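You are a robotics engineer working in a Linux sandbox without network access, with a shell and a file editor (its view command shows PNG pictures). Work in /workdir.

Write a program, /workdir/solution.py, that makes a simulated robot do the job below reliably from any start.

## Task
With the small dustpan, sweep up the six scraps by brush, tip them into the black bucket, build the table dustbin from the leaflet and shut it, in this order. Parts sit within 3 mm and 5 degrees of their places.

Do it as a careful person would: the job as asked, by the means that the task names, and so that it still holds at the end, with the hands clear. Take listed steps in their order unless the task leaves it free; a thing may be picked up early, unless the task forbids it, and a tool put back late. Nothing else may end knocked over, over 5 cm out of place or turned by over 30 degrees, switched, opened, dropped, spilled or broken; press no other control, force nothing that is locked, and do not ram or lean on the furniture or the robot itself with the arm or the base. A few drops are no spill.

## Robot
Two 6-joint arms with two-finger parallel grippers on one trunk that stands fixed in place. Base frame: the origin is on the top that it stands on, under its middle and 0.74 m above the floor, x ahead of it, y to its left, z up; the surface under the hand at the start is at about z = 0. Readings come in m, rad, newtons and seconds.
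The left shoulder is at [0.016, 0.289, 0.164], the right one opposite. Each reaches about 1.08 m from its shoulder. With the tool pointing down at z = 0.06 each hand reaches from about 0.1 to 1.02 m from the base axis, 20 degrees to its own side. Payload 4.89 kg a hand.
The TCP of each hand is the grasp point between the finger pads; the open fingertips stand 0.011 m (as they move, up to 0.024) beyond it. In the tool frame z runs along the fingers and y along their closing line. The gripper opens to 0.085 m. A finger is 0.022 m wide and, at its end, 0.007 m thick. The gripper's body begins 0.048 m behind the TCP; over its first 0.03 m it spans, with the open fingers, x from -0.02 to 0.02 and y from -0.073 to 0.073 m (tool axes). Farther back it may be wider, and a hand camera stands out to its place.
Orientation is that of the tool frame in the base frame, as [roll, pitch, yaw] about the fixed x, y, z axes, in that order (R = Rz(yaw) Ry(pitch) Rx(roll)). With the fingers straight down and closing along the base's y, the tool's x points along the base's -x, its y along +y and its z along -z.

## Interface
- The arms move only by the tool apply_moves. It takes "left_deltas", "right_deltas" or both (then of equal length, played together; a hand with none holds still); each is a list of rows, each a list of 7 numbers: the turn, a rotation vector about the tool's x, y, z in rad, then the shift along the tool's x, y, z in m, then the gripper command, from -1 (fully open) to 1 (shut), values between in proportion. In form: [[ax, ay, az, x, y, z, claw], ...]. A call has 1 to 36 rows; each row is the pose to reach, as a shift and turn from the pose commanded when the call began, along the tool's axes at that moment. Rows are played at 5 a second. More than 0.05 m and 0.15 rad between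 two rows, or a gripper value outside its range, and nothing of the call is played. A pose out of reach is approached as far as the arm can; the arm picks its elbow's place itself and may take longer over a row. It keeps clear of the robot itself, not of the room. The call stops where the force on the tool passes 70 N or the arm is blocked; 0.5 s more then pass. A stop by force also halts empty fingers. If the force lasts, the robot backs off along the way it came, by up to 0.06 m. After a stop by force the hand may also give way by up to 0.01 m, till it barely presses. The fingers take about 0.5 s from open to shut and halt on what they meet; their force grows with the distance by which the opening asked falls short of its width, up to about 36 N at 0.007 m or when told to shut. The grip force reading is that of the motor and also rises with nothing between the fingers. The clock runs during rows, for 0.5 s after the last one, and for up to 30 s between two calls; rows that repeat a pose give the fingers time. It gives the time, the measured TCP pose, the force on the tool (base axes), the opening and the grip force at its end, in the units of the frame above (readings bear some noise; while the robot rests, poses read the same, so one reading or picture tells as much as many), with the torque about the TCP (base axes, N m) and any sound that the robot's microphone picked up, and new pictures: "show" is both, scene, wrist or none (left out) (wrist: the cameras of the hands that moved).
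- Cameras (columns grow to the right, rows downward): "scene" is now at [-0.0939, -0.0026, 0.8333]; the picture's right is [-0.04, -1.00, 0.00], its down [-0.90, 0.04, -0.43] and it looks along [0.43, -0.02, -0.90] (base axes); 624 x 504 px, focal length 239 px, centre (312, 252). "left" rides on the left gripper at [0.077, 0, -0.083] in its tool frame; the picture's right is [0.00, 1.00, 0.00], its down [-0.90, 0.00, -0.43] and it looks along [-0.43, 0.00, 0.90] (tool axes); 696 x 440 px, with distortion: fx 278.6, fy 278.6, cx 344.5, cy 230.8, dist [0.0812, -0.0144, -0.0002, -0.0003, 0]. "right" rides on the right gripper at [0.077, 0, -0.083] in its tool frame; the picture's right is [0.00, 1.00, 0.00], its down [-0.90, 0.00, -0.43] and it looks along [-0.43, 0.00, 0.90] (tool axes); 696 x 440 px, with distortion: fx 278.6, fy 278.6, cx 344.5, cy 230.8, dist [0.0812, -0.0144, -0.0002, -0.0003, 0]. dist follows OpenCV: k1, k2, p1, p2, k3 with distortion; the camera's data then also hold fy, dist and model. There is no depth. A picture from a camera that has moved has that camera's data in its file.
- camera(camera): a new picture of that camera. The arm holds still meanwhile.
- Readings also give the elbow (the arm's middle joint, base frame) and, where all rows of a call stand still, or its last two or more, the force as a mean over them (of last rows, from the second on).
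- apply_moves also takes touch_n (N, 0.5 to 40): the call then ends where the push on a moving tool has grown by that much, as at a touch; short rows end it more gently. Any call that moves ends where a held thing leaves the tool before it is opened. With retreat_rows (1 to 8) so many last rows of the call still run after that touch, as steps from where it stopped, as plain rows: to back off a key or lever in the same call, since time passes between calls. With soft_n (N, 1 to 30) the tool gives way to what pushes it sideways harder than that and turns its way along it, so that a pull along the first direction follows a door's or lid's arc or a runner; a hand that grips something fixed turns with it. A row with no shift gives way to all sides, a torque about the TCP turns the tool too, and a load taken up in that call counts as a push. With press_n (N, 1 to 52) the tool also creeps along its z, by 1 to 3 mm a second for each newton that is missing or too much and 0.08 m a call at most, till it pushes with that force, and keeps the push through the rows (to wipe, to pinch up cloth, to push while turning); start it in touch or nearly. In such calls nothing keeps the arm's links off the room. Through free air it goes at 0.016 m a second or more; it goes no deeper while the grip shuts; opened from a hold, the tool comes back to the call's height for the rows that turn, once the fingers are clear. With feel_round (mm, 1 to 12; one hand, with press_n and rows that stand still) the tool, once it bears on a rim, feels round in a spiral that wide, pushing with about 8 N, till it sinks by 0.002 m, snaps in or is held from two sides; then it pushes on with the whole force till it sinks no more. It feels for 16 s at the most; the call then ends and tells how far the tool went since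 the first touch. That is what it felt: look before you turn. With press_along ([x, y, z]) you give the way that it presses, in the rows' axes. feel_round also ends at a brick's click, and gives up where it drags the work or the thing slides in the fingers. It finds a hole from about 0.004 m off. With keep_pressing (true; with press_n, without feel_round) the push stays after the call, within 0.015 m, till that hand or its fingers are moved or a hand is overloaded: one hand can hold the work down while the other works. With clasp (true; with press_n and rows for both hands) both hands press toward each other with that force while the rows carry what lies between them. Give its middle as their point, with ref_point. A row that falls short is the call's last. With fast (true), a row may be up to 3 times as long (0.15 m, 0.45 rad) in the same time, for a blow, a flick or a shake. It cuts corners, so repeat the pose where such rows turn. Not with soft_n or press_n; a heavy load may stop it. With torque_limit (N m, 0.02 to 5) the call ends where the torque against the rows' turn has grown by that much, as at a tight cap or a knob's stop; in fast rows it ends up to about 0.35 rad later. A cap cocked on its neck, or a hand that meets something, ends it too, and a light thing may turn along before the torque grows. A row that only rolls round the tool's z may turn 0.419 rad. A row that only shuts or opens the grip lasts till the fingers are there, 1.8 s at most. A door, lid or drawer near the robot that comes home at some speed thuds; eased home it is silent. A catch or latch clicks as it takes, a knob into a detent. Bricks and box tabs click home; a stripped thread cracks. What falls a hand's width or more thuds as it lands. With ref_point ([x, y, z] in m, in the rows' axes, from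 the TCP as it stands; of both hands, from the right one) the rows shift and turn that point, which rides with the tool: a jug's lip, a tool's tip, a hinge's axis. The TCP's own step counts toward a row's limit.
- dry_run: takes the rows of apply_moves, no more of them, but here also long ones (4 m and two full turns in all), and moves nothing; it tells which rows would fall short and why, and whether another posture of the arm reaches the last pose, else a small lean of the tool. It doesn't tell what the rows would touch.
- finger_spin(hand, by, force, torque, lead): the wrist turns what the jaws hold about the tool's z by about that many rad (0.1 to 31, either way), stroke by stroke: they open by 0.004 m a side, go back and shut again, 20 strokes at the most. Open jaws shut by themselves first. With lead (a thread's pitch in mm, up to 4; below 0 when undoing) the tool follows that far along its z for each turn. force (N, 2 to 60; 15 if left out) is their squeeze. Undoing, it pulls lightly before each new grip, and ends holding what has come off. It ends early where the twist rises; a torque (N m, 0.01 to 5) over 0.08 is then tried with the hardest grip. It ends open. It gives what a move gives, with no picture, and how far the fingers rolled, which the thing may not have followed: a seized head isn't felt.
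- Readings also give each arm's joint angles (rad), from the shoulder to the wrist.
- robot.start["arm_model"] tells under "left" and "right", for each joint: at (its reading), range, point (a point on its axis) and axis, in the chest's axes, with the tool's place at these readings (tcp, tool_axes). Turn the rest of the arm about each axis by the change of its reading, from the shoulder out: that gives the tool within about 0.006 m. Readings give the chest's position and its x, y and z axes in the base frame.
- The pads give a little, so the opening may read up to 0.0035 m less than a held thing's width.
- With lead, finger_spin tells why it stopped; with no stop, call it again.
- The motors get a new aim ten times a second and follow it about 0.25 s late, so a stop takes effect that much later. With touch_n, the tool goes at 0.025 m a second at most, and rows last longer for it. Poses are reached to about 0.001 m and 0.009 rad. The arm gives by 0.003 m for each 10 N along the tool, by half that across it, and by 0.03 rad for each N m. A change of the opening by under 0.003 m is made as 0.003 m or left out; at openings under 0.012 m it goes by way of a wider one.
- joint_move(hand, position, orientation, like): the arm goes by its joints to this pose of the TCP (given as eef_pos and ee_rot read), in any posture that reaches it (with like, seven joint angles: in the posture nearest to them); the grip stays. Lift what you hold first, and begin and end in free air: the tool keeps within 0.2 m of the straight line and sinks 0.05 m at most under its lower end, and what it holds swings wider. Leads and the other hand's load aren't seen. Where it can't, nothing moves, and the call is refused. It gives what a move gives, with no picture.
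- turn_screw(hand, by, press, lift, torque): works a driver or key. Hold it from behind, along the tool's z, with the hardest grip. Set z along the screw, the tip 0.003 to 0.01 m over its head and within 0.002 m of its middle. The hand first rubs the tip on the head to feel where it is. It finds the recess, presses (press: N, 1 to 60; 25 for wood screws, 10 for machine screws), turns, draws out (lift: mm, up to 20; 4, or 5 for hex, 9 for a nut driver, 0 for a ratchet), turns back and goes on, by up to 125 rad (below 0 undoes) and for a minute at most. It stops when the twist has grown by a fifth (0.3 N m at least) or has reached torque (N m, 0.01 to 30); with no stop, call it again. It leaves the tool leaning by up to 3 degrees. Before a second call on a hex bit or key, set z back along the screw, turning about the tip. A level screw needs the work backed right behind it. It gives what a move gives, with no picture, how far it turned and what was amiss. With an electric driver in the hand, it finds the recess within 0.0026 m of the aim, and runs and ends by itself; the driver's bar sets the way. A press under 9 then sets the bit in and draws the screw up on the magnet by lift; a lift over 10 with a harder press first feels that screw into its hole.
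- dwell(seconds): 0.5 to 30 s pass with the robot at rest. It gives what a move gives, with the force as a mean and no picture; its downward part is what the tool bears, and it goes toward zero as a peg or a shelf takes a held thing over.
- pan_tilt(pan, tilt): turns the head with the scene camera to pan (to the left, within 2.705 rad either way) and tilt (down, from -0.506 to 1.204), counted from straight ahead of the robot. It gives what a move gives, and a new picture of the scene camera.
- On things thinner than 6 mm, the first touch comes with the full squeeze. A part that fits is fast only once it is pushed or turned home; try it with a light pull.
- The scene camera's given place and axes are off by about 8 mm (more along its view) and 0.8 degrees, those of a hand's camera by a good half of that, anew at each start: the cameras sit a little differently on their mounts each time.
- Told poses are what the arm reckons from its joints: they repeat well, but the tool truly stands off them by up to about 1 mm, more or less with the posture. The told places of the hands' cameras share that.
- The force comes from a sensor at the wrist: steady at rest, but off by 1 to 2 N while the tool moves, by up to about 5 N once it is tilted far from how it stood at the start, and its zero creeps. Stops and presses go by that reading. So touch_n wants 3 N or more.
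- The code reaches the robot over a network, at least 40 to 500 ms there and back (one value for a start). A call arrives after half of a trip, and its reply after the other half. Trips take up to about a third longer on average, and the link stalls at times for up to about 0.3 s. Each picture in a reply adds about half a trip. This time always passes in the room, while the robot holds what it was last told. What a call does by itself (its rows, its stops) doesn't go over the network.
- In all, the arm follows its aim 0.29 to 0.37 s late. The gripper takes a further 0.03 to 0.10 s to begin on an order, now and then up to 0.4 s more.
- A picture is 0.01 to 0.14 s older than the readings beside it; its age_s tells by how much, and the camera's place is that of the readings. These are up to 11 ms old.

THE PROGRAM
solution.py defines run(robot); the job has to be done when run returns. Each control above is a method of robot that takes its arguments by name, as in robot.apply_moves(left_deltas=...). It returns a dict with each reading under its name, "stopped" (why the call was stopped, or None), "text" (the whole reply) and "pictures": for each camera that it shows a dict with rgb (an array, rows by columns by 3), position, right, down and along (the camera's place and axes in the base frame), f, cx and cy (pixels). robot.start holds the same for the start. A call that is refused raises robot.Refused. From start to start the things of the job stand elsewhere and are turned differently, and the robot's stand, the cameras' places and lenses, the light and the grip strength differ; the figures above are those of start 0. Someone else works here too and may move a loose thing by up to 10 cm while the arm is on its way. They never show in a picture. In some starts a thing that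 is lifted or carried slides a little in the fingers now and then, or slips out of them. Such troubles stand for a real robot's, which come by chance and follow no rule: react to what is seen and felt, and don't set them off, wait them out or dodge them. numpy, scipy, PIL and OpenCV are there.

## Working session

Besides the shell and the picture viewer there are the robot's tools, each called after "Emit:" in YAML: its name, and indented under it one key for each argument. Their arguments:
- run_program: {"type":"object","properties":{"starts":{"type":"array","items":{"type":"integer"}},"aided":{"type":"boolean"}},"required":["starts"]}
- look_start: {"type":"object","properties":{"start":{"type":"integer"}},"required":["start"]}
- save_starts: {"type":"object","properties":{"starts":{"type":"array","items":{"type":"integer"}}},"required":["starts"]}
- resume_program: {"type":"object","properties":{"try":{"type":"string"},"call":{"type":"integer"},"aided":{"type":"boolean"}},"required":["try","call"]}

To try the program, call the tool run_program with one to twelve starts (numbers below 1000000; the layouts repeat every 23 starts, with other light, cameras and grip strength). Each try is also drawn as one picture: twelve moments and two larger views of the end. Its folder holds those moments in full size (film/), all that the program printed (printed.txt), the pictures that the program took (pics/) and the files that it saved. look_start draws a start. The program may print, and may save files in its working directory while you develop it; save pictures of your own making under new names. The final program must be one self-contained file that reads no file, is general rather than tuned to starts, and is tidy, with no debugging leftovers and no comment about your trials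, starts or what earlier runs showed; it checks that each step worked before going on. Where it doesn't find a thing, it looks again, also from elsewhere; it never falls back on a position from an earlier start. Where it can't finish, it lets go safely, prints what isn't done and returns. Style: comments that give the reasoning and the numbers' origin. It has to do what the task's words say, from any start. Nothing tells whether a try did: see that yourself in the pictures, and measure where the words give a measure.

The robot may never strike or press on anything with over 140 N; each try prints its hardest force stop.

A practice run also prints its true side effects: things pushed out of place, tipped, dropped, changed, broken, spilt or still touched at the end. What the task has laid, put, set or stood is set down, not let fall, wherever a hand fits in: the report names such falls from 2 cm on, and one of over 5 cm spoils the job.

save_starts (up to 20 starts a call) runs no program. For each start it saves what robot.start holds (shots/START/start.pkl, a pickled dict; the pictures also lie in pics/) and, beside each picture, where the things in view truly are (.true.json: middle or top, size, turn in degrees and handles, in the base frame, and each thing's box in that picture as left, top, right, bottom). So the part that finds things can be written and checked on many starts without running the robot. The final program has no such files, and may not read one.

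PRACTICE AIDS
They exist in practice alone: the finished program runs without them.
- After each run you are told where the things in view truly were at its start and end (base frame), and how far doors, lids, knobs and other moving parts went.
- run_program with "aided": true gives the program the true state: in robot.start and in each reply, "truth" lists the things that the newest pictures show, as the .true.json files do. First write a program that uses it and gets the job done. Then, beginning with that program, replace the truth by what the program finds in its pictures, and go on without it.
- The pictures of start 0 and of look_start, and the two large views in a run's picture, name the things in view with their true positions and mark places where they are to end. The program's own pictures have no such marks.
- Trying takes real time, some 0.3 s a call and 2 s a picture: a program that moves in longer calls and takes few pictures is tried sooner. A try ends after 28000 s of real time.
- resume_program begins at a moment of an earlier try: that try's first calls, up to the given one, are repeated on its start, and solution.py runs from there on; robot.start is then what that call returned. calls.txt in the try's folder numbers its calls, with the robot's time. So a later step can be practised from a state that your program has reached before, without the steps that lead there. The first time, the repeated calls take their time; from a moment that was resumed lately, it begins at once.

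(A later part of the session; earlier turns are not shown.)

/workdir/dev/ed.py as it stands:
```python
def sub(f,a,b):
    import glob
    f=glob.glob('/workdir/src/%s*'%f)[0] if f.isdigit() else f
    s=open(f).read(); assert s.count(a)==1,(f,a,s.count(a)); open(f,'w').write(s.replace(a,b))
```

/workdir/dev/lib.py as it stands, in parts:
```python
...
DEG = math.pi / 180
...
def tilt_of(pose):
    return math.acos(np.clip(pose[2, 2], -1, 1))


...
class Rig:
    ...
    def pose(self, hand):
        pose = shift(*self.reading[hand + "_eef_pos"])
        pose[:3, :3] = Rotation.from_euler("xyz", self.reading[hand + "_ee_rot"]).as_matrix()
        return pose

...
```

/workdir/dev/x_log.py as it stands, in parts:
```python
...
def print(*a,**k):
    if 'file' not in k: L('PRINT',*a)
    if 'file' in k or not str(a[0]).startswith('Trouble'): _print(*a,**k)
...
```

```bash
cd /workdir; cat src/10_geometry.py src/30_rig.py src/40_shapes.py src/41_parts.py
```

```text
import collections
import contextlib
import copy
import functools
import itertools
import math
import re

import cv2
import numpy as np
from scipy import fft, ndimage, optimize
from scipy.spatial.transform import Rotation

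HANDS = ("left", "right")
OTHER = {"left": "right", "right": "left"}
MM = 0.001
DEG = math.pi / 180
FLIPS = (0, math.pi)
RANDOM = np.random.default_rng(0)


class Trouble(Exception):
    """A step did not work out; the text says what was seen or felt."""


class NoWay(Trouble):
    """No motion was found for a step, and none was begun."""


class Stuck(Exception):
    """Trying again would not help."""


# ---------------------------------------------------------------------------------------
# Geometry. A pose is a 4 x 4 matrix; lengths are in metres and angles in radians.
# ---------------------------------------------------------------------------------------

def shift(x=0.0, y=0.0, z=0.0):
    pose = np.eye(4)
    pose[:3, 3] = x, y, z
    return pose


def turn(x=0.0, y=0.0, z=0.0):
    """The turn with this rotation vector."""
    pose = np.eye(4)
    pose[:3, :3] = cv2.Rodrigues(np.array([x, y, z], float))[0]
    return pose


def flat(x, y, yaw, z=0.0):
    return shift(x, y, z) @ turn(z=yaw)


def nudge(six):
    """A small motion, given as a shift and a rotation vector."""
    return shift(*six[:3]) @ turn(*six[3:])


def inverse(pose):
    return np.linalg.inv(pose)


def apply(pose, points):
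    return np.asarray(points) @ pose[:3, :3].T + pose[:3, 3]


def rotvec(pose):
    return Rotation.from_matrix(pose[..., :3, :3]).as_rotvec()


def yaw_of(pose):
    return math.atan2(pose[1, 0] - pose[0, 1], pose[0, 0] + pose[1, 1])


def tilt_of(pose):
    return math.acos(np.clip(pose[2, 2], -1, 1))


def wrap(angle, period=2 * math.pi):
    return (angle + period / 2) % period - period / 2


def apart(a, b):
    """The distance and the angle between two poses."""
    return np.linalg.norm(a[:3, 3] - b[:3, 3]), np.linalg.norm(rotvec(inverse(a) @ b))


def line(a, b, step=0.02, angle_step=0.1):
    """Poses on the straight way from a (left out) to b."""
    distance, angle = apart(a, b)
    count = max(1, math.ceil(max(distance / step, angle / angle_step) - 1e-9))
    part = np.arange(1, count + 1)[:, None] / count
    poses = np.tile(np.eye(4), (count, 1, 1))
    poses[:, :3, :3] = a[:3, :3] @ Rotation.from_rotvec(part * rotvec(inverse(a) @ b)).as_matrix()
    poses[:, :3, 3] = a[:3, 3] + part * (b[:3, 3] - a[:3, 3])
    return poses


def raised(pose, height):
    """The pose, lifted to this height if it is lower."""
    return shift(z=max(height - pose[2, 3], 0)) @ pose


def lines(poses, step=0.02, angle_step=0.1):
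    return np.concatenate([line(a, b, step, angle_step) for a, b in zip(poses, poses[1:])])


def dot(a, b):
    return (a * b).sum(-1)


def norm(a):
    return np.sqrt(dot(a, a))


DOWN = np.diag([-1.0, 1.0, -1.0, 1.0])   # fingers down, closing along y, camera toward -x


# ---------------------------------------------------------------------------------------
# Driving the robot.
# ---------------------------------------------------------------------------------------

class Rig:
    """Moves the hands to poses in the base frame. Rows count from the pose commanded last,
    which is not told; the measured pose stands in for it, so that errors do not add up."""

    def __init__(self, robot):
        self.robot, self.reading = robot, robot.start
        self.claw = {hand: -1.0 for hand in HANDS}
        self.load = {hand: None for hand in HANDS}      # the thing that a hand holds
        self.hold = {hand: None for hand in HANDS}      # its pose in the tool frame
        self.heard = ""

    def pose(self, hand):
        pose = shift(*self.reading[hand + "_eef_pos"])
        pose[:3, :3] = Rotation.from_euler("xyz", self.reading[hand + "_ee_rot"]).as_matrix()
        return pose

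    def gap(self, hand):
        return min(max(self.reading[hand + "_finger_gap"], 0.0), FULL_GAP)

    def rows(self, hand, steps):
        return np.column_stack([rotvec(steps), steps[:, :3, 3], np.full(len(steps), self.claw[hand])])

    def refused(self, hand, path):
        """The first pose of a path at which the robot would stop, to keep clear of itself; or None."""
        poses = path[np.unique(np.linspace(0, len(path) - 1, 36).round().astype(int))]
        rows = self.rows(hand, inverse(self.pose(hand)) @ poses)
        # A dry run takes turns as they are written, so they must count on beyond half a turn.
        for before, row in itertools.pairwise(rows):
            if norm(row[:3] - before[:3]) > math.pi:
                row[:3] *= 1 - 2 * math.pi / norm(row[:3])
        rows = rows[:np.append(norm(rows[:, :3]) > 4.5, True).argmax()]      # toward a full turn the axis is lost
        try:
            found = re.search(r"row (\d+): the arm would meet", self.robot.dry_run(**{hand + "_deltas": rows.tolist()})["text"])
        except self.robot.Refused:      # too long a path to be judged
            return None
        return poses[int(found[1]) - 1] if found else None

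    def send(self, steps, **options):
        """One call, with the steps that each hand is to make. Returns why it stopped, or None."""
        options.update({hand + "_deltas": self.rows(hand, poses).tolist() for hand, poses in steps.items()})
        try:
            self.reading = self.robot.apply_moves(**options)
        except self.robot.Refused as refusal:
            raise Trouble(f"a move was refused: {refusal}") from refusal
        self.heard += " " + (self.reading.get("heard") or "")
        for hand, thing in self.load.items():
            if thing:
                thing.put(self.pose(hand) @ self.hold[hand])
        return self.reading["stopped"]

    def play(self, hand, poses, **options):
        """Plays one row a pose. Returns whether that ended at a touch which was felt for."""
        start = self.pose(hand)
        for first in range(0, len(poses), 36):
            rows = np.array(poses[first:first + 36])
            stopped = self.send({hand: inverse(start) @ rows}, **options)
            if stopped and "as much as was asked" in stopped:
                return True
            if stopped:
                raise Trouble(f"the {hand} hand {stopped}")
            # Poses are reached to 0.009 rad, which skews the far end of a long call by some mm.
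            distance, angle = apart(self.pose(hand), rows[-1])
            if distance > 0.012 or angle > 0.05:
                raise Trouble(f"the {hand} hand fell {distance:.3f} m and {angle:.2f} rad short")
            start = rows[-1]
        return False

    def follow(self, hand, path, pace=1.0):
        """Runs along a path at this share of the top speed (a row may be 0.05 m and 0.15 rad),
        with a soft start and stop. The last pose is repeated, since the arm lags by 0.37 s."""
        path = np.concatenate([self.pose(hand)[None], path])
        steps = inverse(path[:-1]) @ path[1:]
        cost = np.maximum(norm(steps[:, :3, 3]) / 0.047, norm(rotvec(steps)) / 0.14) / pace
        clock = np.concatenate([[0], np.cumsum(cost + 1e-9)])
        count = math.ceil(clock[-1]) + (2 if clock[-1] > 1.5 else 0)
        speed = np.minimum(1, np.minimum(np.arange(1, count + 1), np.arange(count, 0, -1)) / 2.5)
        rows = []
        for at in np.cumsum(speed) / speed.sum() * clock[-1]:
            i = min(np.searchsorted(clock, at, side="right") - 1, len(steps) - 1)
            part = (at - clock[i]) / (clock[i + 1] - clock[i])
            rows.append(path[i] @ nudge(part * np.concatenate([steps[i, :3, 3], rotvec(steps[i])])))
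        self.play(hand, rows + rows[-1:])

    def glide(self, hand, goal, pace=0.4):
        self.follow(hand, line(self.pose(hand), goal), pace)

    def feel(self, hand, goal, step=0.004, force=4.0):
        """Goes straight toward a pose and tells whether it touched something on the way. A stop
        comes 0.25 s late, so the last 5 mm, where a touch is likeliest, go in rows of 1 mm."""
        start = self.pose(hand)
        way = goal[:3, 3] - start[:3, 3]
        near = shift(*-way * min(0.005 / (norm(way) + 1e-9), 1)) @ goal
        return self.play(hand, np.concatenate([line(start, near, step), line(near, goal, MM)]), touch_n=force)

    def grip(self, hand, gap):
        """Asks for this opening, 0 being the hardest grip, and returns the one reached."""
        claw = float(np.clip(1 - 2 * gap / FULL_GAP, -1, 1))
        if claw != self.claw[hand]:
            self.claw[hand] = claw
            self.send({hand: np.tile(np.eye(4), (3, 1, 1))})
        return self.gap(hand)


# ---------------------------------------------------------------------------------------
# Shapes. One model of each thing serves both to keep clear of it and to find it in pictures.
# ---------------------------------------------------------------------------------------

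class Prism:
    """A prism over a rounded rectangle, given in mm; with a wall it is a tube, and with a taper
    its foot is set in by that much. Its role is "solid", "plain" (a solid whose edges are given
    apart) or "recess" (only its upper rim counts)."""

    def __init__(self, wide, deep, low, high, x=0, y=0, corner=0, wall=0, taper=0, frame=np.eye(4), role="solid"):
        self.frame = frame @ shift(x * MM, y * MM, (low + high) / 2 * MM)
        self.half = np.array([wide, deep, high - low]) * MM / 2
        self.corner, self.wall, self.taper, self.role = corner * MM, wall * MM, taper * MM, role

    def outline(self, inset, step):
        """Points round the section, and the outward normals there."""
        radius, (a, b) = max(self.corner - inset, 0), self.half[:2] - inset
        points, normals = [], []
        for quarter in range(4):
            c, s = math.cos(quarter * math.pi / 2), math.sin(quarter * math.pi / 2)
            side = spread(2 * (b - radius), step) * 2 * (b - radius) - (b - radius)
            arc = spread(radius * math.pi / 2, step) * math.pi / 2
            normal = np.array([(1, 0)] * len(side) + [(math.cos(t), math.sin(t)) for t in arc]).reshape(-1, 2)
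            centre = np.array([(a - radius, t) for t in side] + [(a - radius, b - radius)] * len(arc)).reshape(-1, 2)
            spin = np.array([[c, s, 0], [-s, c, 0]])
            points.append((centre + radius * normal) @ spin)
            normals.append(normal @ spin)
            a, b = b, a
        return np.concatenate(points), np.concatenate(normals)

    def skin(self, step):
        """Points on the sides, with the corners among them."""
        rings = []
        for z in np.linspace(-1, 1, 2 + int(self.half[2] / 0.015)):
            inset = self.taper * (1 - z) / 2
            reach = self.half[:2] - inset - (1 - math.sqrt(0.5)) * max(self.corner - inset, 0)
            corners = [(x * reach[0], y * reach[1], 0) for x in (-1, 1) for y in (-1, 1)]
            rings.append(np.concatenate([self.outline(inset, step)[0], corners]) + z * self.half[2] * UP)
        return apply(self.frame, np.concatenate(rings))

    def edges(self, step):
        """Rows of a point, the edge's direction, a point that must be in free air for the
        edge to exist, and a normal if the edge is only the outline of a rounded corner."""
        rows = []
        for inset, out in ((0, 1), (self.wall, -1))[:2 if self.wall else 1]:
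            for end in (1,) if self.role == "recess" else (1, -1):
                points, normals = self.outline(inset + self.taper * (end < 0), step)
                rim = points + end * self.half[2] * UP
                free = rim + (MM * UP if self.role == "recess" else 0.7 * MM * out * normals - 0.3 * MM * end * UP)
                rows.append(np.hstack([rim, np.cross(UP, normals), free, 0 * rim]))
        rounded = self.corner > 2 * MM
        for angle in np.arange(4, 360, 8) * DEG if rounded else np.arange(45, 360, 90) * DEG:
            normal = np.array([math.cos(angle), math.sin(angle), 0])
            top = np.sign(normal) * (self.half - self.corner) + self.corner * normal + self.half[2] * UP
            rise = 2 * self.half[2] * UP + self.taper * normal
            facing = rounded * np.cross(np.cross(UP, normal), rise) / norm(rise)
            for part in spread(2 * self.half[2], step) if self.role != "recess" else ():
                point = top - part * rise
                rows.append(np.concatenate([point, rise / norm(rise), point + 0.7 * MM * normal, facing])[None])
        rows = np.concatenate(rows).reshape(-1, 4, 3) @ self.frame[:3, :3].T
        rows[:, ::2] += self.frame[:3, 3]
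        return rows


def spread(length, step):
    """Even fractions along a length, about a step apart."""
    count = round(length / step)
    return (np.arange(count) + 0.5) / max(count, 1)


class Shape:
    """A union of prisms. Strokes are further edges, as lists of corner points in mm."""

    def __init__(self, prisms, strokes=(), step=0.004):
        solids = [prism for prism in prisms if prism.role != "recess"]
        into = inverse(np.array([prism.frame for prism in solids]))
        self.axes = into[:, :3, :3].transpose(2, 1, 0).reshape(3, -1).astype("f4")
        self.origins = into[:, :3, 3].T.astype("f4")
        self.half = np.array([prism.half for prism in solids], "f4").T
        self.corner = np.array([prism.corner for prism in solids], "f4")
        self.wall = np.array([prism.wall or 9.0 for prism in solids], "f4")
        self.slope = np.array([prism.taper / prism.half[2] / 2 for prism in solids], "f4")
        self.footprints = [prism.skin(min(2 * step, 0.012)) for prism in solids]
        rows = [prism.edges(step) for prism in prisms if prism.role != "plain"]
        for stroke in strokes:
            for a, b in itertools.pairwise(np.array(stroke, float) * MM):
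                rows += [[(a + t * (b - a), (b - a) / norm(b - a), UP, 0 * UP)] for t in spread(norm(b - a), step)]
        rows = np.concatenate(rows) if rows else np.zeros((0, 4, 3))
        self.points, self.tangents, _, self.normals = rows[self.distance(rows[:, 2]) > 0].transpose(1, 0, 2)
        self.skin = np.concatenate(self.footprints)
        both = np.concatenate([self.skin, self.points])
        self.low, self.high = both.min(0), both.max(0)
        self.middle = (self.low + self.high) / 2
        self.radius = norm(both - self.middle).max() + 0.003

    def distance(self, points):
        """Signed distance of points, given in the shape's frame."""
        local = (points.astype("f4") @ self.axes).reshape(len(points), 3, len(self.wall)) + self.origins
        x, y, z = (np.abs(local) - self.half).transpose(1, 0, 2)
        inset = self.slope * np.clip(self.half[2] - local[:, 2], 0, 2 * self.half[2])
        across = outside(x + self.corner, y + self.corner) - self.corner + inset
        return outside(np.maximum(across, -self.wall - across), z).min(1)


def outside(a, b):
    """Signed distance from the corner a <= 0, b <= 0."""
    return np.sqrt(np.maximum(a, 0) ** 2 + np.maximum(b, 0) ** 2) + np.minimum(np.maximum(a, b), 0)


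def mirrored(stroke):
    return [stroke, [(-x, y, z) for x, y, z in stroke]]


# The parts, measured in close pictures. Each has its origin in the middle of its foot.
POCKET = 38.25      # from the plinth's middle to that of a roll's pocket, in mm
PLINTH = Shape([Prism(130, 110, 0, 12, corner=22), Prism(120, 100, 12, 22, corner=17, wall=4, taper=-1),
                Prism(112, 80, 12, 20.5, role="recess"), Prism(30, 30, 12, 20.5, corner=15, role="recess"),
                Prism(49, 80, 12, 20.5, role="plain")]
               + [prism for side in (-1, 1) for prism in (
                   Prism(27.5, 62, 12, 20.5, x=side * POCKET, role="recess"),
                   Prism(112, 9, 12, 20.5, y=side * 35.5, role="plain"), Prism(4, 80, 12, 20.5, x=side * 54, role="plain"))])
LYING = shift(z=0.0127) @ turn(x=math.pi / 2)
ROLL = Shape([Prism(25.6, 25.6, -half, half, corner=12.8, frame=LYING) for half in (30, 12.1)], step=0.002)     # with its band
POD = Shape([Prism(28, 28, 0.5, 23.4, corner=14, taper=0.5)], step=0.002)
SHELL = Shape([Prism(130, 110, 0, 138, corner=22, wall=3), Prism(137, 117, 124, 128, corner=25, wall=4),
               Prism(126, 106, 30, 34, corner=20, wall=12)], step=0.006)
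BUCKET = Shape([Prism(118, 98, 0, 114, corner=17, wall=3, taper=5), Prism(106, 86, 0, 3, corner=10, role="plain"),
                Prism(104, 84, 0, 3, corner=9, role="recess")], step=0.006)
HOOP = Shape([Prism(128.5, 108.5, 0, 12, corner=22, wall=4.2)])
# The collar's hinge is on its +y side. The tenons are named after the clips that go on them,
# as the leaflet's view from the front has them; a clip's +x points away from the bin.
TENONS = {"hook": flat(-0.084, 0, math.pi), "comb": flat(0.084, 0, 0), "label": flat(0, -0.076, -math.pi / 2)}
COLLAR = Shape([Prism(138, 118, 0, 26, corner=25, wall=3), Prism(134, 114, 26, 30, corner=23, wall=13, taper=-2)]
               + [Prism(26, 35, 2, 5, x=-4, frame=frame) for frame in TENONS.values()]
               + [Prism(3.5, 16, 5, 20.5, taper=-1, frame=frame) for frame in TENONS.values()]
               + [Prism(12, 8, 30, 36, x=x, y=54, role="plain") for x in (-36, 36)])
HINGE = shift(0, 0.054, 0.032)
LID_OPEN = 95.5 * DEG
LID = Shape([Prism(124, 101, -2, 1, y=-52.5, corner=18), Prism(36, 18, -2, 1, y=-112)], step=0.006)
CLIP = [Prism(14, 30, 0, 22), Prism(8.5, 20, -1, 0, frame=turn(x=math.pi), role="recess")]     # with its slot
COMB = Shape(CLIP + [Prism(15, 2.8, 13.5, 21.5, x=14.5, y=y) for y in np.linspace(-13.5, 13.5, 6)], step=0.002)
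HOOK = Shape(CLIP + [Prism(17, 5, 13.5, 17, x=15.5, y=y) for y in (-11, 11)]
             + [Prism(4, 5, 17, 24, x=22, y=y) for y in (-11, 11)], step=0.002)
LABEL = Shape(CLIP + [Prism(2.6, 42, 2, 22, x=8.3)], [[(-7, -15, 16.5), (-7, 15, 16.5)]], step=0.002)
# The dustpan's origin is the middle of its lip, and its handle points along +y.
SLOPE = shift(0, 0.055, 0.034) @ turn(x=math.atan2(28, 52))
PAN = Shape([Prism(110, 81, 0, 3, y=60.5, role="plain"), Prism(110, 3, 0, 40, y=99.5, role="plain"),
             Prism(110, 20, -0.5, 0, y=10.5, frame=turn(x=0.14), role="plain"), Prism(17.5, 68, 25.5, 38, y=135, corner=2)]
            + [prism for x in (-53.5, 53.5) for prism in (
                Prism(3, 46, 0, 35, x=x, y=78, role="plain"), Prism(3, 27, 0, 20, x=x, y=42, role="plain"),
                Prism(3, 57, -6, 0, x=x, y=-28.5, frame=SLOPE, role="plain"))],
            mirrored([(0, 0, 0), (55, 0, 0), (55, 101, 0), (0, 101, 0)])
            + mirrored([(55, 3, 6), (55, 55, 34), (55, 101, 40), (0, 101, 40)])
            + mirrored([(52, 3, 6), (52, 55, 34), (52, 98, 40), (0, 98, 40)])
            + mirrored([(0, 20, 3), (52, 20, 3), (52, 98, 3), (0, 98, 3)])
            + mirrored([(55, 101, 0), (55, 101, 40)]))
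BRUSH = Shape([Prism(84, 33.5, 31, 51.5, corner=4), Prism(77, 26, 51.5, 54.5, corner=4, role="plain"),
               Prism(77, 28, 0, 31, taper=1)], step=0.003)
SCRAP = Shape([Prism(22, 22, 0, 13, corner=11)])
# The table has walls 15 mm behind its far and left edges; the arms keep off as if they stood at the edges.
TABLE, WALLS = (Shape([Prism(800, 1300, -20, 0, role="recess"), Prism(200, 1600, 0, 1000, x=500 + behind, role="plain"),
                       Prism(1200, 200, 0, 1000, y=750 + behind, role="plain")], step=0.012) for behind in (15, 0))
# The leaflet stands like a tent, with its printed side toward -x.
LEAFLET = Shape([Prism(20, 420, -280, 0, x=side * -10, frame=shift(z=0.265) @ turn(y=-side * 0.345), role="plain")
                 for side in (-1, 1)] + [Prism(204, 440, -3, -2, role="plain")],
                [[(-96, -210, 0), (-96, 210, 0), (0, 210, 265), (0, -210, 265), (-96, -210, 0)]], step=0.008)


def inland(table, points):
    """How far points lie, seen from above, inside the edges of the table at this pose."""
    return ((0.4, 0.65) - np.abs(apply(inverse(table), points)[..., :2])).min(-1)


def gripper_shape(gap):
    """What the hand's own camera sees of the fingers: the pads and the links behind them."""
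    tip, face = tip_reach(gap) / MM, gap / 2 / MM
    return Shape([Prism(wide, deep, tip - back, tip - front, y=side * (face + off + deep / 2), role="plain")
                  for side in (-1, 1) for wide, deep, back, front, off in
                  ((23, 8.5, 39, -0.5, -0.3), (18, 12, 45, 4, 4), (30, 22, 70, 30, 3), (42, 50, 100, 42, 6))])
```

```bash
cd /workdir; sed -n 245,340p src/64_handler.py; cat src/52_calibration.py src/56_grasps.py
```

```text
            for blocker in blockers:
                self.put_aside(blocker, depth + 1)
        finally:
            self.reserved.pop(thing, None)
        return bool(blockers)

    def risings(self, thing, axis):
        """Tracks that tip a thing until this axis points up. Its lower edge skims the table, which
        bears the weight if the pinch yields. Best is if that edge stays, as the middle goes 0.1 m back."""
        heading, parts = math.atan2(axis[1], axis[0]), np.linspace(0.15, 1, 7)
        swing_up, attitude = apply(turn(z=heading), (0, -math.acos(axis[2]), 0)), shift(*-thing.pose[:3, 3]) @ thing.pose
        stages, tracks = [resting(thing.shape, nudge([0, 0, 0, *part * swing_up]) @ attitude) for part in parts], []
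        for x, y, yaw in itertools.product((-0.1, -0.03, 0.05), (0, -0.08, 0.08), (0, -0.7, 0.7, -1.4, 1.4)):
            way = apply(turn(z=heading), (x, y, 0))
            poses = np.array([flat(*(thing.middle() + part * way)[:2], part * yaw, 0.003) @ stage for part, stage in zip(parts, stages)])
            points = carried(poses, thing.shape.skin[::5])
            if min(distance_to(self.others(thing), points, 0.02).min(), from_feet(points).min()) > 0.004:
                tracks.append(Track(poses, True, 3 * math.hypot(x + 0.1, y) + 0.3 * abs(yaw)))
        return tracks

    def rising(self, thing):
        """A way to tip a toppled thing onto its foot, or None. From its back or its side
        the brush gets there only by way of standing on an end."""
        x, _, z = thing.pose[:3, :3].T
        axes = (x, -x) if thing.name == "brush" and abs(x[2]) < 0.7 else (z,)
        return self.best_way(thing, [track for axis in axes for track in self.risings(thing, axis)], 0.3)

    def shifting(self, thing):
        """A way to take a toppled thing to where it can be tipped up, or None. The shell
        and the bucket would swing down out of a pinch of their thin walls."""
        def rises_at(pose):
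            with self.supposing([(thing, pose)]):
                return distance_to(self.others(thing), thing.points(), 0.02).min() > 0.01 and self.rising(thing)

        kind, near = KINDS[thing.name], np.array([0.33, 0.5 * thing.middle()[1], 0])
        side = max((side @ turn(z=yaw) for side in kind.sides for yaw in (0, kind.period)), key=lambda rest: rest[2, :3] @ thing.pose[2, :3])
        for pose in self.free_places(thing, [side], near, 5) if thing.name in ("collar", "brush") else ():
            if (way := self.best_way(thing, [lowering(pose)], 0.3)) and rises_at(pose):
                return way
        return None

    def stand_up(self, thing, depth=0):
        """Finds whatever is missing, and sets a large thing upright if it has toppled."""
        for _ in range(8):
            self.catch_up()
            if thing.name not in ("shell", "bucket", "collar", "brush") or tilt_of(thing.pose) < 45 * DEG:
                return
            self.toppled.add(thing)
            if way := self.rising(thing):
                hand, before = way.hand, thing.pose.copy()
                self.close_on(thing, way, way.track.poses @ way.grasp.pose)
                poses = flat(*(thing.pose @ inverse(before))[:2, 3], yaw_of(thing.pose @ inverse(before))) @ way.track.poses
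                self.follow(hand, lines([self.pose(hand), *poses @ inverse(self.hold[hand])]), 0.3)
                self.feel(hand, shift(z=-0.012) @ self.pose(hand), 0.002)
                self.let_go(hand, shift(z=-0.003) @ poses[-1])
            elif way := self.shifting(thing):
                self.pick_up(thing, way)
                self.put(way.hand, way.track)
            elif depth < 2 and self.clear_round(thing, lambda: self.rising(thing), [], depth):
                continue
            else:
                self.drag(thing, lambda: self.rising(thing), depth)
            self.dropped[thing] = [thing.pose.copy()]
            self.lose(thing)
        raise NoWay(f"the {thing.name} stays on its side")

    def drags(self, thing, test=lambda: False):
        """Ways for the shut fingertips to take a thing away from what is near it; first, to where a test succeeds.
        They bear on its top, but a small thing would tip over, and is pushed from the side if there is room."""
        things, points, options = self.others(thing), thing.points(), []
        for heading, length in itertools.product(np.arange(0, 360, 20) * DEG, (0.1, 0.05)) if thing.lowest() < 0.02 else ():
            steps = np.array([shift(*apply(turn(z=heading), (way, 0, 0))) for way in np.linspace(0, length, 11)])
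            room = np.minimum(distance_to(things, carried(steps, points), 0.06), from_feet(carried(steps, points))).min(1)
            if room.min() > min(room[0], 0.005) - 0.002 and inland(self.table.pose, apply(steps[-1], points)).min() > 0:
                with self.supposing([(thing, steps[-1] @ thing.pose)]):
                    options.append((0.4 * norm(thing.middle()[:2] - (0.35, 0)) - room[-1] - bool(test()), heading, steps))
        options.sort(key=lambda option: option[0])
        # The fingertips' broad side faces the heading, unless there is no room for that.
        attitudes = np.array([turn(z=toward) @ turn(y=lean) @ turn(z=spin - toward) @ DOWN for lean, spin, toward in itertools.product(
            np.array([10, 25, 40, 50]) * DEG, np.array([90, -90, 60, -60, 120, -120, 0, 180]) * DEG, np.arange(0, 360, 30) * DEG)])
        attitudes = attitudes @ shift(z=-tip_reach(0))
        attitudes[:, 2, 3] -= (carried(attitudes, hand_balls(0)[0])[..., 2] - HAND[:, 5]).min(1)
        for on_top, (_, heading, steps), hand in itertools.product([False] * bool(thing.shape.radius < 0.05) + [True], options, HANDS):
            ahead = apply(turn(z=heading), (1, 0, 0))
            if on_top:
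                place = points[np.argmax(points[:, 2] - 0.5 * norm(points[:, :2] - thing.middle()[:2]))]
            else:
                place = (thing.middle() + (((points - thing.middle()) @ ahead).min() - 0.016) * ahead) * (1, 1, 0) + 0.002 * UP
            tools = shift(*place) @ turn(z=heading) @ attitudes
            for step, back, near in [(steps[0], 0.04, self.things), (steps[0], 0, self.things)] + [(step, 0, things) for step in steps[2::2]]:
                if len(tools):
                    tools = tools[self.slack(hand, shift(z=0.005) @ step @ tools @ shift(z=-back), 0, near, WORK).min(1) > 0]
            for tool in () if self.load[hand] else tools[::1 + len(tools) // 3]:
                yield hand, tool, steps, on_top

    def drag(self, thing, test, depth):
def features(view):
    """SIFT points as rays in the camera's frame, and their descriptors."""
    grey = cv2.resize(cv2.cvtColor(view.rgb, cv2.COLOR_RGB2GRAY), None, fx=2, fy=2, interpolation=cv2.INTER_CUBIC)
    free = cv2.resize(view.free, grey.shape[::-1])
    spots, marks = cv2.SIFT_create(3000, contrastThreshold=0.01, enable_precise_upscale=True).detectAndCompute(grey, free)
    rays = view.rays((np.array([spot.pt for spot in spots]) + 0.5) / 2 - 0.5)
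    return rays, np.sqrt(marks / marks.sum(1, keepdims=True))


def mount_error(views):
    """How a hand camera sits off its told place: the small motion that makes the rays to the
    same spot meet, over all pairs of its pictures."""
    found = [features(view) for view in views]
    pairs, rays = [], []
    for i, j in itertools.combinations(range(len(views)), 2):
        likeness = found[i][1] @ found[j][1].T
        order, rows = np.argsort(-likeness, 1), np.arange(len(likeness))
        # Lowe's ratio test (0.8, here squared), and each must be the other's best match.
        sure = (1 - likeness[rows, order[:, 0]] < 0.64 * (1 - likeness[rows, order[:, 1]]))
        sure &= likeness.argmax(0)[order[:, 0]] == rows
        pairs += [(i, j)] * sure.sum()
        rays.append(np.stack([found[i][0][sure], found[j][0][order[sure, 0]]], 1))
    cameras, rays = np.array([view.camera for view in views])[np.array(pairs)], np.concatenate(rays)

    def meet(six):
        """By how many pixels each pair of rays misses, and how far along the first one."""
        moved = cameras @ nudge(six)
        a, b = np.einsum("nkij,nkj->kni", moved[..., :3, :3], rays)
        base, normal = moved[:, 1, :3, 3] - moved[:, 0, :3, 3], np.cross(a, b)
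        miss = 280 * dot(base, normal) / np.hypot(norm(np.cross(base, a)), norm(np.cross(base, b)))
        depth = dot(np.cross(base, b), normal) / (dot(normal, normal) + 1e-12)
        return miss, depth, moved[:, 0, 2, 3] + depth * a[:, 2]

    error = np.zeros(6)
    miss, depth, height = meet(error)
    likely = (np.abs(miss) < 10) & (depth > 0.08) & (depth < 1) & (height > -0.02) & (height < 0.28)
    doubt = np.repeat([0.005, 0.008], 3)      # as the task states it for the hands' cameras
    for scale in (3, 1, 0.5, 0.3):
        error = optimize.least_squares(lambda six: np.concatenate([meet(six)[0][likely], 0.1 * six / doubt]), error,
                                       loss="cauchy", f_scale=scale, x_scale=MM).x
    return nudge(error)


# ---------------------------------------------------------------------------------------
# Grasps.
# ---------------------------------------------------------------------------------------

# The tool's pose in the thing's frame, the width between the pads, the opening with which the
# hand comes, and a cost: 0 for a grasp as good as can be, about 1 for a poor one.
Grasp = collections.namedtuple("Grasp", "pose width opening cost")
LEANS = np.array([0, -15, 15, -30, 30, -45, 45]) * DEG


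def pinches(place, heading, width, depths, leans=LEANS, cost=0.0, slant=0.0):
    """Grasps from above at a place (mm), closing along the y of a frame turned by the heading.
    The fingertips go beyond the place by one of the depths (mm, the best first), and the hand
    leans about its closing line. Slant is the lean of the pinched wall itself."""
    frame = shift(*np.array(place) * MM) @ turn(z=heading) @ turn(x=slant) @ DOWN
    return [Grasp(frame @ turn(y=lean) @ turn(z=flip) @ shift(z=depth * MM - tip_reach(width * MM)), width * MM,
                  (width + 2 * play) * MM, cost + 0.15 * rank + 0.3 * (play < 5))
            for rank, depth in enumerate(depths) for lean in leans for flip in (0, math.pi) for play in (6, 3.5)]


def wall_pinches(wide, deep, top, width, depths, offsets=(0,), **more):
    """Pinches of each wall of a tube, whose walls' middles lie wide and deep apart. The thing's
    weight twists a pinch that is off the middle of a wall."""
    return [grasp for quarter in range(4) for offset in offsets
            for grasp in pinches(apply(turn(z=quarter * math.pi / 2), (offset, (deep, wide)[quarter % 2] / 2, top)),
                                 quarter * math.pi / 2, width, depths, cost=abs(offset) / 150 + 0.1 * (quarter % 2), **more)]


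def all_round(middle, width, frame=np.eye(4), cost=0.0, depths=(7, 2, -3), offsets=(0, -4, 4)):
    """Pinches across the y of a frame, from every side: for small things, which may lie anyhow."""
    return [grasp._replace(pose=shift(*np.array(middle) * MM) @ frame @ turn(y=angle) @ grasp.pose)
            for angle in np.arange(0, 360, 15) * DEG for offset in offsets
            for grasp in pinches((offset, 0, 0), 0, width, depths, leans=(0,), cost=cost + abs(offset) / 30)]


def fitting(grasps, *things):
    """The grasps in which the hand, open or shut, presses into the things with nothing but its pads' faces."""
    poses = np.array([grasp.pose for grasp in grasps])
    fine = np.ones(len(grasps), bool)
    for gaps, spare in (([grasp.opening for grasp in grasps], 1.5 * MM), ([grasp.width for grasp in grasps], -0.8 * MM)):
        for back in (0, 0.012, 0.03) if spare > 0 else (0,):
            room = distance_to(things, carried(poses @ shift(z=-back), hand_balls(gaps)), 0.05) - HAND[:, 5]
            fine &= room.min(1) > spare
    return list(itertools.compress(grasps, fine))


@functools.cache
def grasps_of(name):
    """The widths are those that the fingers read on the parts."""
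    across_x, across_z = turn(z=math.pi / 2), turn(x=math.pi / 2)
    thing = Thing(name, KINDS[name].shape, np.eye(4))
    if name == "collar":      # by a wall and the ledge above it, beside the tenons; when toppled, by a tenon's shelf
        shelves = [grasp._replace(pose=frame @ turn(y=math.pi / 2) @ grasp.pose)
                   for frame in TENONS.values() for grasp in pinches((-3.5, 0, 9), 0, 35, (14,), LEANS[:5], 1.5)]
        return fitting(wall_pinches(123, 103, 30, 15, (20, 15), (-24, 24, -30, 30)) + shelves, thing, open_lid())
    if name in TENONS:
        # On the bin a finger has no room behind the label, whose plate is wider than its body.
        # The other two can be taken by their whole length.
        middle, width, frame, cost = {"label": ((7, 0, 12), 42, np.eye(4), 0), "hook": ((8.5, 0, 15), 31, across_x, 0.5),
                                      "comb": ((7.5, 0, 15), 29, across_x, 0.5)}[name]
        wide = all_round(middle, width, frame, cost, (7, 3) if name == "label" else (4, 0), (0,))
        thickness = 16.6 if name == "label" else 14
        return fitting(wide + all_round((0, 0, 11), 30) + all_round((thickness / 2 - 7, 0, 11), thickness, across_x, 0.4)
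                       + all_round((0, 0, 11), 22, across_z, 0.2), thing)
    return fitting({
        # Between its pockets the plinth has a block, which is over its middle.
        "plinth": lambda: pinches((0, 0, 20.5), math.pi / 2, 49, (6.5, 4.5), LEANS[:5]),
        # In its pocket a roll stands out by little more than half, so it is best held by its ends.
        "roll": lambda: (all_round((0, 0, 12.5), 60, depths=(1, -2), offsets=(0,))
                         + all_round((0, 0, 12.5), 25, across_x, 0.5, depths=(5,), offsets=(0,))),
        "pod": lambda: [grasp for heading in np.arange(0, 180, 20) * DEG
                        for grasp in all_round((0, 0, 14), 28, turn(z=heading), depths=(2,), offsets=(0,))],
        # The shell's pinch takes in its flange; in the shell the bucket stands out by only 10 mm.
        "shell": lambda: wall_pinches(130.5, 110.5, 138, 6.5, (25,)),
        "bucket": lambda: wall_pinches(115, 95, 114, 3, (18, 8, 6), slant=-math.atan2(5, 114)),
        # The hoop droops out of a pinch that takes in less than two thirds of its height.
        "hoop": lambda: wall_pinches(124.3, 104.3, 12, 4.2, (8,), (0, -20, 20), leans=LEANS[:5]),
        # Where the pan's handle is out of reach, a wall will do; the fingers stay above the scraps.
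        "pan": lambda: ([grasp for y in (120, 135) for grasp in pinches((0, y, 32), math.pi / 2, 17.5, (12,), cost=(y - 120) / 100)]
                        + [grasp for x in (-53.5, 53.5) for grasp in pinches((x, 66, 35), math.pi / 2, 3, (17,), cost=3)]),
        # On its back the brush is taken from the bristles' side, and on its side between back and bristles.
        "brush": lambda: (pinches((0, 0, 42), 0, 33.5, (10, 6)) + pinches((0, 0, 38), 0, 33.5, (3,), LEANS[3:] + math.pi, 1)
                          + all_round((0, 0, 27), 54, across_z, 1, (5,), (0,))),
    }[name](), thing)


def open_lid():
    return Thing("lid", LID, HINGE @ turn(x=-LID_OPEN))
```

```bash
cd /workdir/dev; cat > e_10.py <<'E'
from ed import sub
sub('70','propped = pan.pose[2, 2] < math.cos(4 * DEG)','propped = tilt_of(pan.pose) > 4 * DEG')
sub('10','import collections\n','''"""Sweeps six scraps into the dustpan, tips them into the bucket, builds the table dustbin and shuts it.

The hands' cameras find each thing by fitting the edges of its model to their pictures. The same
models keep the arms clear of the things and tell which grasps there is room for. Each step is
checked by sight, touch or sound, and is repeated from a new look if it has not worked.
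"""

import collections
''')
E
python3 e_10.py; cd ..; cat src/*.py > /tmp/all.py; python3 - <<'E'
import ast,re,collections
s=open('/tmp/all.py').read(); t=ast.parse(s)
words=collections.Counter(re.findall(r'[A-Za-z_]\w*',re.sub(r'#.*','',s)))
defs=set()
for n in ast.walk(t):
    if isinstance(n,(ast.FunctionDef,ast.ClassDef)): defs.add(n.name)
    if isinstance(n,ast.Name) and isinstance(n.ctx,ast.Store): defs.add(n.id)
    if isinstance(n,ast.Attribute) and isinstance(n.ctx,ast.Store): defs.add(n.attr)
    if isinstance(n,ast.alias): defs.add(n.asname or n.name)
print([d for d in defs if words[d]<2])
print(max(map(len,s.splitlines())))
E
grep -n -i "open(\|pickle\|json\|truth\|trial\|earlier\|start [0-9]\|runs\b\|debug\|TODO" /tmp/all.py | cut -c1-170; grep -n "print(" /tmp/all.py | cut -c1-140; cat dev/out/all_a.txt; ls -la dev/out/*.txt | sort -k8 | tail -4
```

```text
[]
146
352:        """Runs along a path at this share of the top speed (a row may be 0.05 m and 0.15 rad),
1140:    # A fit may stop short of the truth, so the last ones begin at random round the best so far.
1467:        """Runs the legs and returns True, unless the robot would refuse one of their poses or of
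1797:        trials = [(pose, 0, widths) for pose in track.poses]
1799:            trials = [(track.poses[-1], back, openings if coming else widths + LETTING_GO)
1800:                      for back in (0, 0.012, 0.035, BACK)] + trials
1802:        angles, reserves = zip(*(joints(hand, pose @ poses @ shift(z=-back)) for pose, back, _ in trials))
1805:        for pose, back, gaps in trials:
2368:MOUTH, DEEPEST = -0.045, 0.042            # where the brush runs straight from, and where it stops
2289:                print(f"Trouble: {trouble}.")
2340:            print(f"Trouble: {trouble}.")
2595:            print("The pan does not lie flat on the table.")
2634:            print("Something seems to have stayed in the pan.")
2973:        print(f"Stopped: {trouble}. Not done: {'; '.join(steps)}.")
-rw-r--r-- 1 agent agent  258 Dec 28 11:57 dev/out/0.txt
-rw-r--r-- 1 agent agent    0 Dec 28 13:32 dev/out/all_a.txt
-rw-r--r-- 1 agent agent    7 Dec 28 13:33 dev/out/11.txt
-rw-r--r-- 1 agent agent    7 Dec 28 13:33 dev/out/17.txt
```

```bash
cd /workdir; cat src/50_sight.py | head -280
```

```text
# ---------------------------------------------------------------------------------------
# Things and pictures.
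# ---------------------------------------------------------------------------------------

class Thing:
    """A shape at a pose. Riders are the things that move with it."""

    def __init__(self, name, shape, pose=None):
        self.name, self.shape, self.pose = name, shape, pose
        self.riders = []
        self.loose = name in KINDS      # it lies about and may be moved, by the robot or by someone else

    def group(self):
        return [self] + [thing for rider in self.riders for thing in rider.group()]

    def move(self, motion):
        for thing in self.group():
            thing.pose = motion @ thing.pose

    def put(self, pose):
        if self.pose is None:
            self.pose = np.eye(4)
        self.move(pose @ inverse(self.pose))

    def middle(self):
        return apply(self.pose, self.shape.middle)

    def lowest(self):
        return apply(self.pose, self.shape.skin)[:, 2].min()

    def twin(self, pose=None):
        """A copy without riders, which stays where it is put."""
        return Thing(self.name, self.shape, (self.pose if pose is None else pose).copy())

    def points(self):
        """Points about 10 mm apart all over the thing and its riders."""
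        points = np.concatenate([apply(thing.pose, thing.shape.skin) for thing in self.group()])
        own = apply(inverse(self.pose), points)
        return points[np.unique(np.rint(own / 0.008), axis=0, return_index=True)[1]]

    def distance(self, points):
        return self.shape.distance(apply(inverse(self.pose), points))

    def room(self, points):
        """How far points lie, seen from above, from the box round the thing."""
        corners = apply(self.pose, self.shape.skin)[:, :2] @ turn(z=yaw_of(self.pose))[:2, :2]
        middle, half = (corners.max(0) + corners.min(0)) / 2, np.ptp(corners, axis=0) / 2
        return outside(*np.moveaxis(np.abs(points[..., :2] @ turn(z=yaw_of(self.pose))[:2, :2] - middle) - half, -1, 0))


def distance_to(things, points, within):
    """Distance of points (..., xyz) from the nearest thing, exact up to the given distance."""
    flat_points = points.reshape(-1, 3)
    least = np.full(len(flat_points), within, "f4")
    for thing in things:
        local = (flat_points - thing.pose[:3, 3]) @ thing.pose[:3, :3]
        near = np.flatnonzero(((local > thing.shape.low - within) & (local < thing.shape.high + within)).all(1))
        if len(near):
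            least[near] = np.minimum(least[near], thing.shape.distance(local[near]))
    return least.reshape(points.shape[:-1])


def clearance(thing, others):
    """How far a thing is from the table or from the nearest other thing."""
    return min(thing.lowest(), distance_to(others, thing.points(), 0.05).min())


def settle(thing, others):
    """Lowers a thing straight down until it touches something."""
    while (gap := clearance(thing, others)) > 0.002:
        thing.move(shift(z=-gap))


def hidden(points, eye, things):
    """Which of the points the things hide from an eye; found by stepping along the rays."""
    length = norm(eye - points)
    rays = (eye - points) / length[:, None]
    result = np.zeros(len(points), bool)
    for thing in things:
        along = dot(thing.middle() - points, rays)
        chord = np.sqrt(np.maximum(thing.shape.radius ** 2 - dot(thing.middle() - points, thing.middle() - points) + along ** 2, 0))
        at, end = np.maximum(along - chord, 1.2 * MM), np.minimum(along + chord, length)
        start, way = apply(inverse(thing.pose), points), rays @ thing.pose[:3, :3]
        for count in range(30):
            live = np.flatnonzero((at < end) & ~result)
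            if not len(live):
                break
            gap = thing.shape.distance(start[live] + at[live, None] * way[live])
            result[live] = gap < -0.05 * MM
            at[live] += np.maximum(gap, min(0.6 + 0.3 * count, 2.5) * MM)
    return result


def shaded(points, eye, balls):
    """Which of the points the balls (x, y, z, radius) hide from an eye."""
    length, centres = norm(points - eye)[:, None], balls[:, :3] - eye
    along = (points - eye) @ centres.T / length
    return ((dot(centres, centres) - along ** 2 < balls[:, 3] ** 2) & (along > 0) & (along < length)).any(1)


class View:
    """A picture with its camera (x right, y down, z along), the fingers in front of it and the
    balls (x, y, z, radius) round the rest of the robot."""

    def __init__(self, picture, camera, fingers, body):
        self.rgb, self.camera, self.fingers, self.body = picture["rgb"], camera, [fingers], body
        self.lens = np.array([[picture["f"], 0, picture["cx"]], [0, picture.get("fy", picture["f"]), picture["cy"]], [0, 0, 1]])
        self.bend = np.array(picture.get("dist", [0.0] * 5), float)
        self.unclaimed = np.ones(self.rgb.shape[:2], "u1")

    def besides(self, things):
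        """The same view without the edges that these things account for."""
        view, (points, tangents) = copy.copy(self), self.edges(things, [])
        strokes = self.pixels(points[:, None] + 0.003 * tangents[:, None] * [[-1], [1]])
        view.unclaimed = cv2.polylines(np.ones_like(self.unclaimed), list(np.rint(strokes).astype("i4")), False, 0, 3)
        return view

    def tones(self):
        """Brightness and two colour axes as logarithms, so that shade changes only the first."""
        red, green, blue = cv2.split(np.log(cv2.GaussianBlur(self.rgb.astype("f4"), (0, 0), 0.7) + 12))
        return cv2.merge([(red + 2 * green + blue) / 4, red - green, (red + green) / 2 - blue])

    def free(self):
        """The pixels that the fingers leave free, with 8 px to spare."""
        coarse = np.stack(np.meshgrid(*(np.arange(2, size, 4) for size in self.rgb.shape[1::-1])), -1)
        far = apply(self.camera, 0.25 * self.rays(coarse))
        covered = hidden(far, self.camera[:3, 3], self.fingers).reshape(coarse.shape[:2]).astype("u1")
        return 1 - cv2.resize(cv2.dilate(covered, np.ones((5, 5))), self.rgb.shape[1::-1])

    def bare(self):
        """The free pixels that show no other part of the robot either."""
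        coarse = np.stack(np.meshgrid(*(np.arange(2, size, 4) for size in self.rgb.shape[1::-1])), -1)
        covered = shaded(apply(self.camera, self.rays(coarse)), self.camera[:3, 3], self.body + (0, 0, 0, 0.012))
        return self.free * (1 - cv2.resize(covered.reshape(coarse.shape[:2]).astype("u1"), self.rgb.shape[1::-1]))

    def table_tint(self):
        """Most of what lies before the robot at table height is bare table."""
        pixels = self.pixels(np.mgrid[0:0.6:0.01, -0.62:0.62:0.01, 0:1].T.reshape(-1, 3))
        columns, rows = pixels[self.inside(pixels)].astype(int).T
        return np.median(self.tones[rows, columns, 1:][self.bare[rows, columns] > 0], 0)

    def pixels(self, points):
        """Where points show; those behind the camera get a place far outside the picture."""
        x, y, z = np.moveaxis((points - self.camera[:3, 3]) @ self.camera[:3, :3], -1, 0)
        x, y = x / np.maximum(z, 1e-4), y / np.maximum(z, 1e-4)
        k1, k2, p1, p2 = self.bend[:4]
        r2 = np.minimum(x * x + y * y, 3)
        gain = 1 + k1 * r2 + k2 * r2 * r2
        bent = np.stack([x * gain + 2 * p1 * x * y + p2 * (r2 + 2 * x * x), y * gain + p1 * (r2 + 2 * y * y) + 2 * p2 * x * y], -1)
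        return np.where(z[..., None] > 0.01, bent * np.diag(self.lens)[:2] + self.lens[:2, 2], -1e4)

    def inside(self, pixels, border=4):
        return ((pixels > border) & (pixels < np.array(self.rgb.shape[1::-1]) - 1 - border)).all(-1)

    def rays(self, pixels):
        """Unit directions, in the camera's frame, through these pixels."""
        plane = cv2.undistortPoints(np.asarray(pixels, float).reshape(-1, 1, 2), self.lens, self.bend)[:, 0]
        rays = np.column_stack([plane, np.ones(len(plane))])
        return rays / norm(rays)[:, None]

    def edges(self, group, others):
        """The points and directions of the group's edges that this view can see."""
        eye, points, tangents = self.camera[:3, 3], [], []
        for thing in group:
            point, normal = apply(thing.pose, thing.shape.points), thing.shape.normals @ thing.pose[:3, :3].T
            tangent = thing.shape.tangents @ thing.pose[:3, :3].T
            across = np.cross(tangent, eye - point)
            # A rounded corner makes an edge only where the ray grazes it (its lines are 8 degrees apart).
            keep = np.abs(dot(normal, eye - point)) < math.sin(4 * DEG) * norm(across)
            keep &= self.inside(self.pixels(point)) & (norm(across) > 0.25 * norm(eye - point))
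            points.append(point[keep])
            tangents.append(tangent[keep])
        points, tangents = np.concatenate(points), np.concatenate(tangents)
        seen = ~hidden(points, eye, group + [thing for thing in others if thing not in group] + self.fingers)
        seen &= ~shaded(points, eye, self.body) & (self.unclaimed[tuple(np.rint(self.pixels(points)).astype(int).T[::-1])] > 0)
        return points[seen], tangents[seen]


def sample(image, pixels, order=cv2.INTER_LINEAR):
    return cv2.remap(image, pixels.astype("f4"), None, order, borderMode=cv2.BORDER_REPLICATE)


PROFILE_STEP = 0.5    # pixels between the samples across an edge
FAINT_EDGE = 0.025    # the change of tone a pixel that counts half: some four times the grain


def edge_profiles(view, points, tangents, frame, reach):
    """For each edge point: the picture's edges across it, as weighted peaks, and how many
    pixels the point goes across its edge with each of the frame's six motions."""
    pixels = view.pixels(points)
    along = view.pixels(points + 1e-4 * tangents) - pixels
    along /= norm(along)[:, None] + 1e-12
    across = along[:, ::-1] * [1, -1]
    slope = np.stack([dot(view.pixels(points + 1e-4 * axis) - pixels, across) / 1e-4 for axis in frame[:3, :3].T], 1)
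    levers = np.hstack([slope, np.cross(apply(inverse(frame), points), slope)])
    offsets = np.arange(-reach - 2, reach + 3) * PROFILE_STEP
    spots = pixels[:, None] + offsets[:, None] * across[:, None]
    tones = sum(sample(view.tones, spots + side * along[:, None], cv2.INTER_CUBIC) for side in (-1.2, 0, 1.2)) / 3
    change = norm(tones[:, 2:] - tones[:, :-2])
    before, here, after = change[:, :-2], change[:, 1:-1], change[:, 2:]
    weights = np.where((here > before) & (here >= after), here ** 2 / (here ** 2 + FAINT_EDGE ** 2), 0)
    places = offsets[2:-2] + PROFILE_STEP * np.clip((after - before) / (2 * (2 * here - before - after) + 1e-9), -0.5, 0.5)
    return weights, places, levers


def best_motion(weights, places, levers, doubt, search):
    """The motion, in units of doubt, that lays the most edge points on edges of the picture:
    first by drawing many and narrowing down on the best, then by least squares."""
    levers, reach, rows = levers * doubt, weights.shape[1] // 2, np.arange(len(weights))
    motion, scatter = np.zeros(6), np.eye(6)
    for _ in range(6 if search else 0):
        blur = np.clip(0.3 * np.sqrt(np.mean(dot(levers @ scatter, levers @ scatter))), 0.6, 3.0)
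        bell = -0.5 * (np.arange(-int(4 * blur), int(4 * blur) + 1)[None] * PROFILE_STEP / blur) ** 2
        worth = np.exp(ndimage.grey_dilation(np.log(weights + 1e-3), structure=bell, mode="nearest"))
        worth -= worth.mean(1, keepdims=True)
        worth[:, [0, -1]] = 0
        drawn = motion + RANDOM.standard_normal((400, 6)) @ scatter.T
        drawn[0] = motion
        some = rows[::1 + len(rows) // 500]
        column = np.clip(np.rint(drawn @ levers[some].T / PROFILE_STEP).astype(int) + reach, 0, 2 * reach)
        order = np.argsort(0.003 * dot(drawn, drawn) - worth[some, column].mean(1))
        motion, elite = drawn[order[0]], drawn[order[:30]] - drawn[order[0]]
        scatter = np.linalg.cholesky(elite.T @ elite / len(elite) + 1e-6 * np.eye(6))
    for blur in (1.0, 0.8, 0.7, 0.6, 0.6):
        misses = places - (levers @ motion)[:, None]
        support = weights * np.exp(-0.5 * (misses / blur) ** 2)
        nearest = support.argmax(1)
        weight, miss = support[rows, nearest], misses[rows, nearest]
        # Neighbouring points err alike, so that ten of them count as one reading good to 0.5 px.
        normal = 0.4 * levers.T @ (weight[:, None] * levers) + np.eye(6)
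        motion = motion + np.linalg.solve(normal, 0.4 * levers.T @ (weight * miss) - motion)
    return motion * doubt, weight


def traced(thing, view, others):
    """The edges of a thing that a picture confirms, moved to where it shows them, in the thing's frame."""
    points, tangents = view.edges(thing.group(), others)
    if not len(points):
        return points, tangents
    weights, places, levers = edge_profiles(view, points, tangents, np.eye(4), 8)
    support, slope = weights * np.exp(-0.5 * (places / 1.5) ** 2), levers[:, :3]
    points = points + slope * (places[np.arange(len(points)), support.argmax(1)] / dot(slope, slope))[:, None]
    confirmed = support.max(1) > 0.4
    return apply(inverse(thing.pose), points[confirmed]), tangents[confirmed] @ thing.pose[:3, :3]


def fit(thing, views, others, doubt, frame=None, rounds=3, trace=None):
    """Moves a thing, with its riders, to where its edges (or its traced ones) lie on those of the
    pictures. The doubt tells how far off it may be along and about the frame's axes (upright at its
    middle, if none is given). Returns the share of its visible edges that were met, and their count."""
    frame = shift(*thing.middle()) if frame is None else frame
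    doubt, share, count = np.array(doubt, float), 0.0, 0
    for number in range(rounds):
        seen = [(view, apply(thing.pose, trace[0]), trace[1] @ thing.pose[:3, :3].T) if trace else
                (view, *view.edges(thing.group(), others)) for view in views]
        seen = [entry for entry in seen if len(entry[1]) > 5]
        if not seen:
            return 0.0, 0
        nearest = min(norm(view.camera[:3, 3] - points).min() for view, points, _ in seen)
        swing_px = 280 / nearest * (doubt[:3].max() + thing.shape.radius * doubt[3:].max())
        reach = int(np.clip(2 * swing_px, 4, 40) / PROFILE_STEP)
        found = [edge_profiles(view, points, tangents, frame, reach) for view, points, tangents in seen]
        motion, weight = best_motion(*(np.concatenate(part) for part in zip(*found)), doubt, search=number < 2)
        thing.move(frame @ nudge(motion) @ inverse(frame))
        frame = frame @ nudge(motion)
        doubt, share, count = doubt * 0.4, weight.mean(), len(weight)
    return share, count
```

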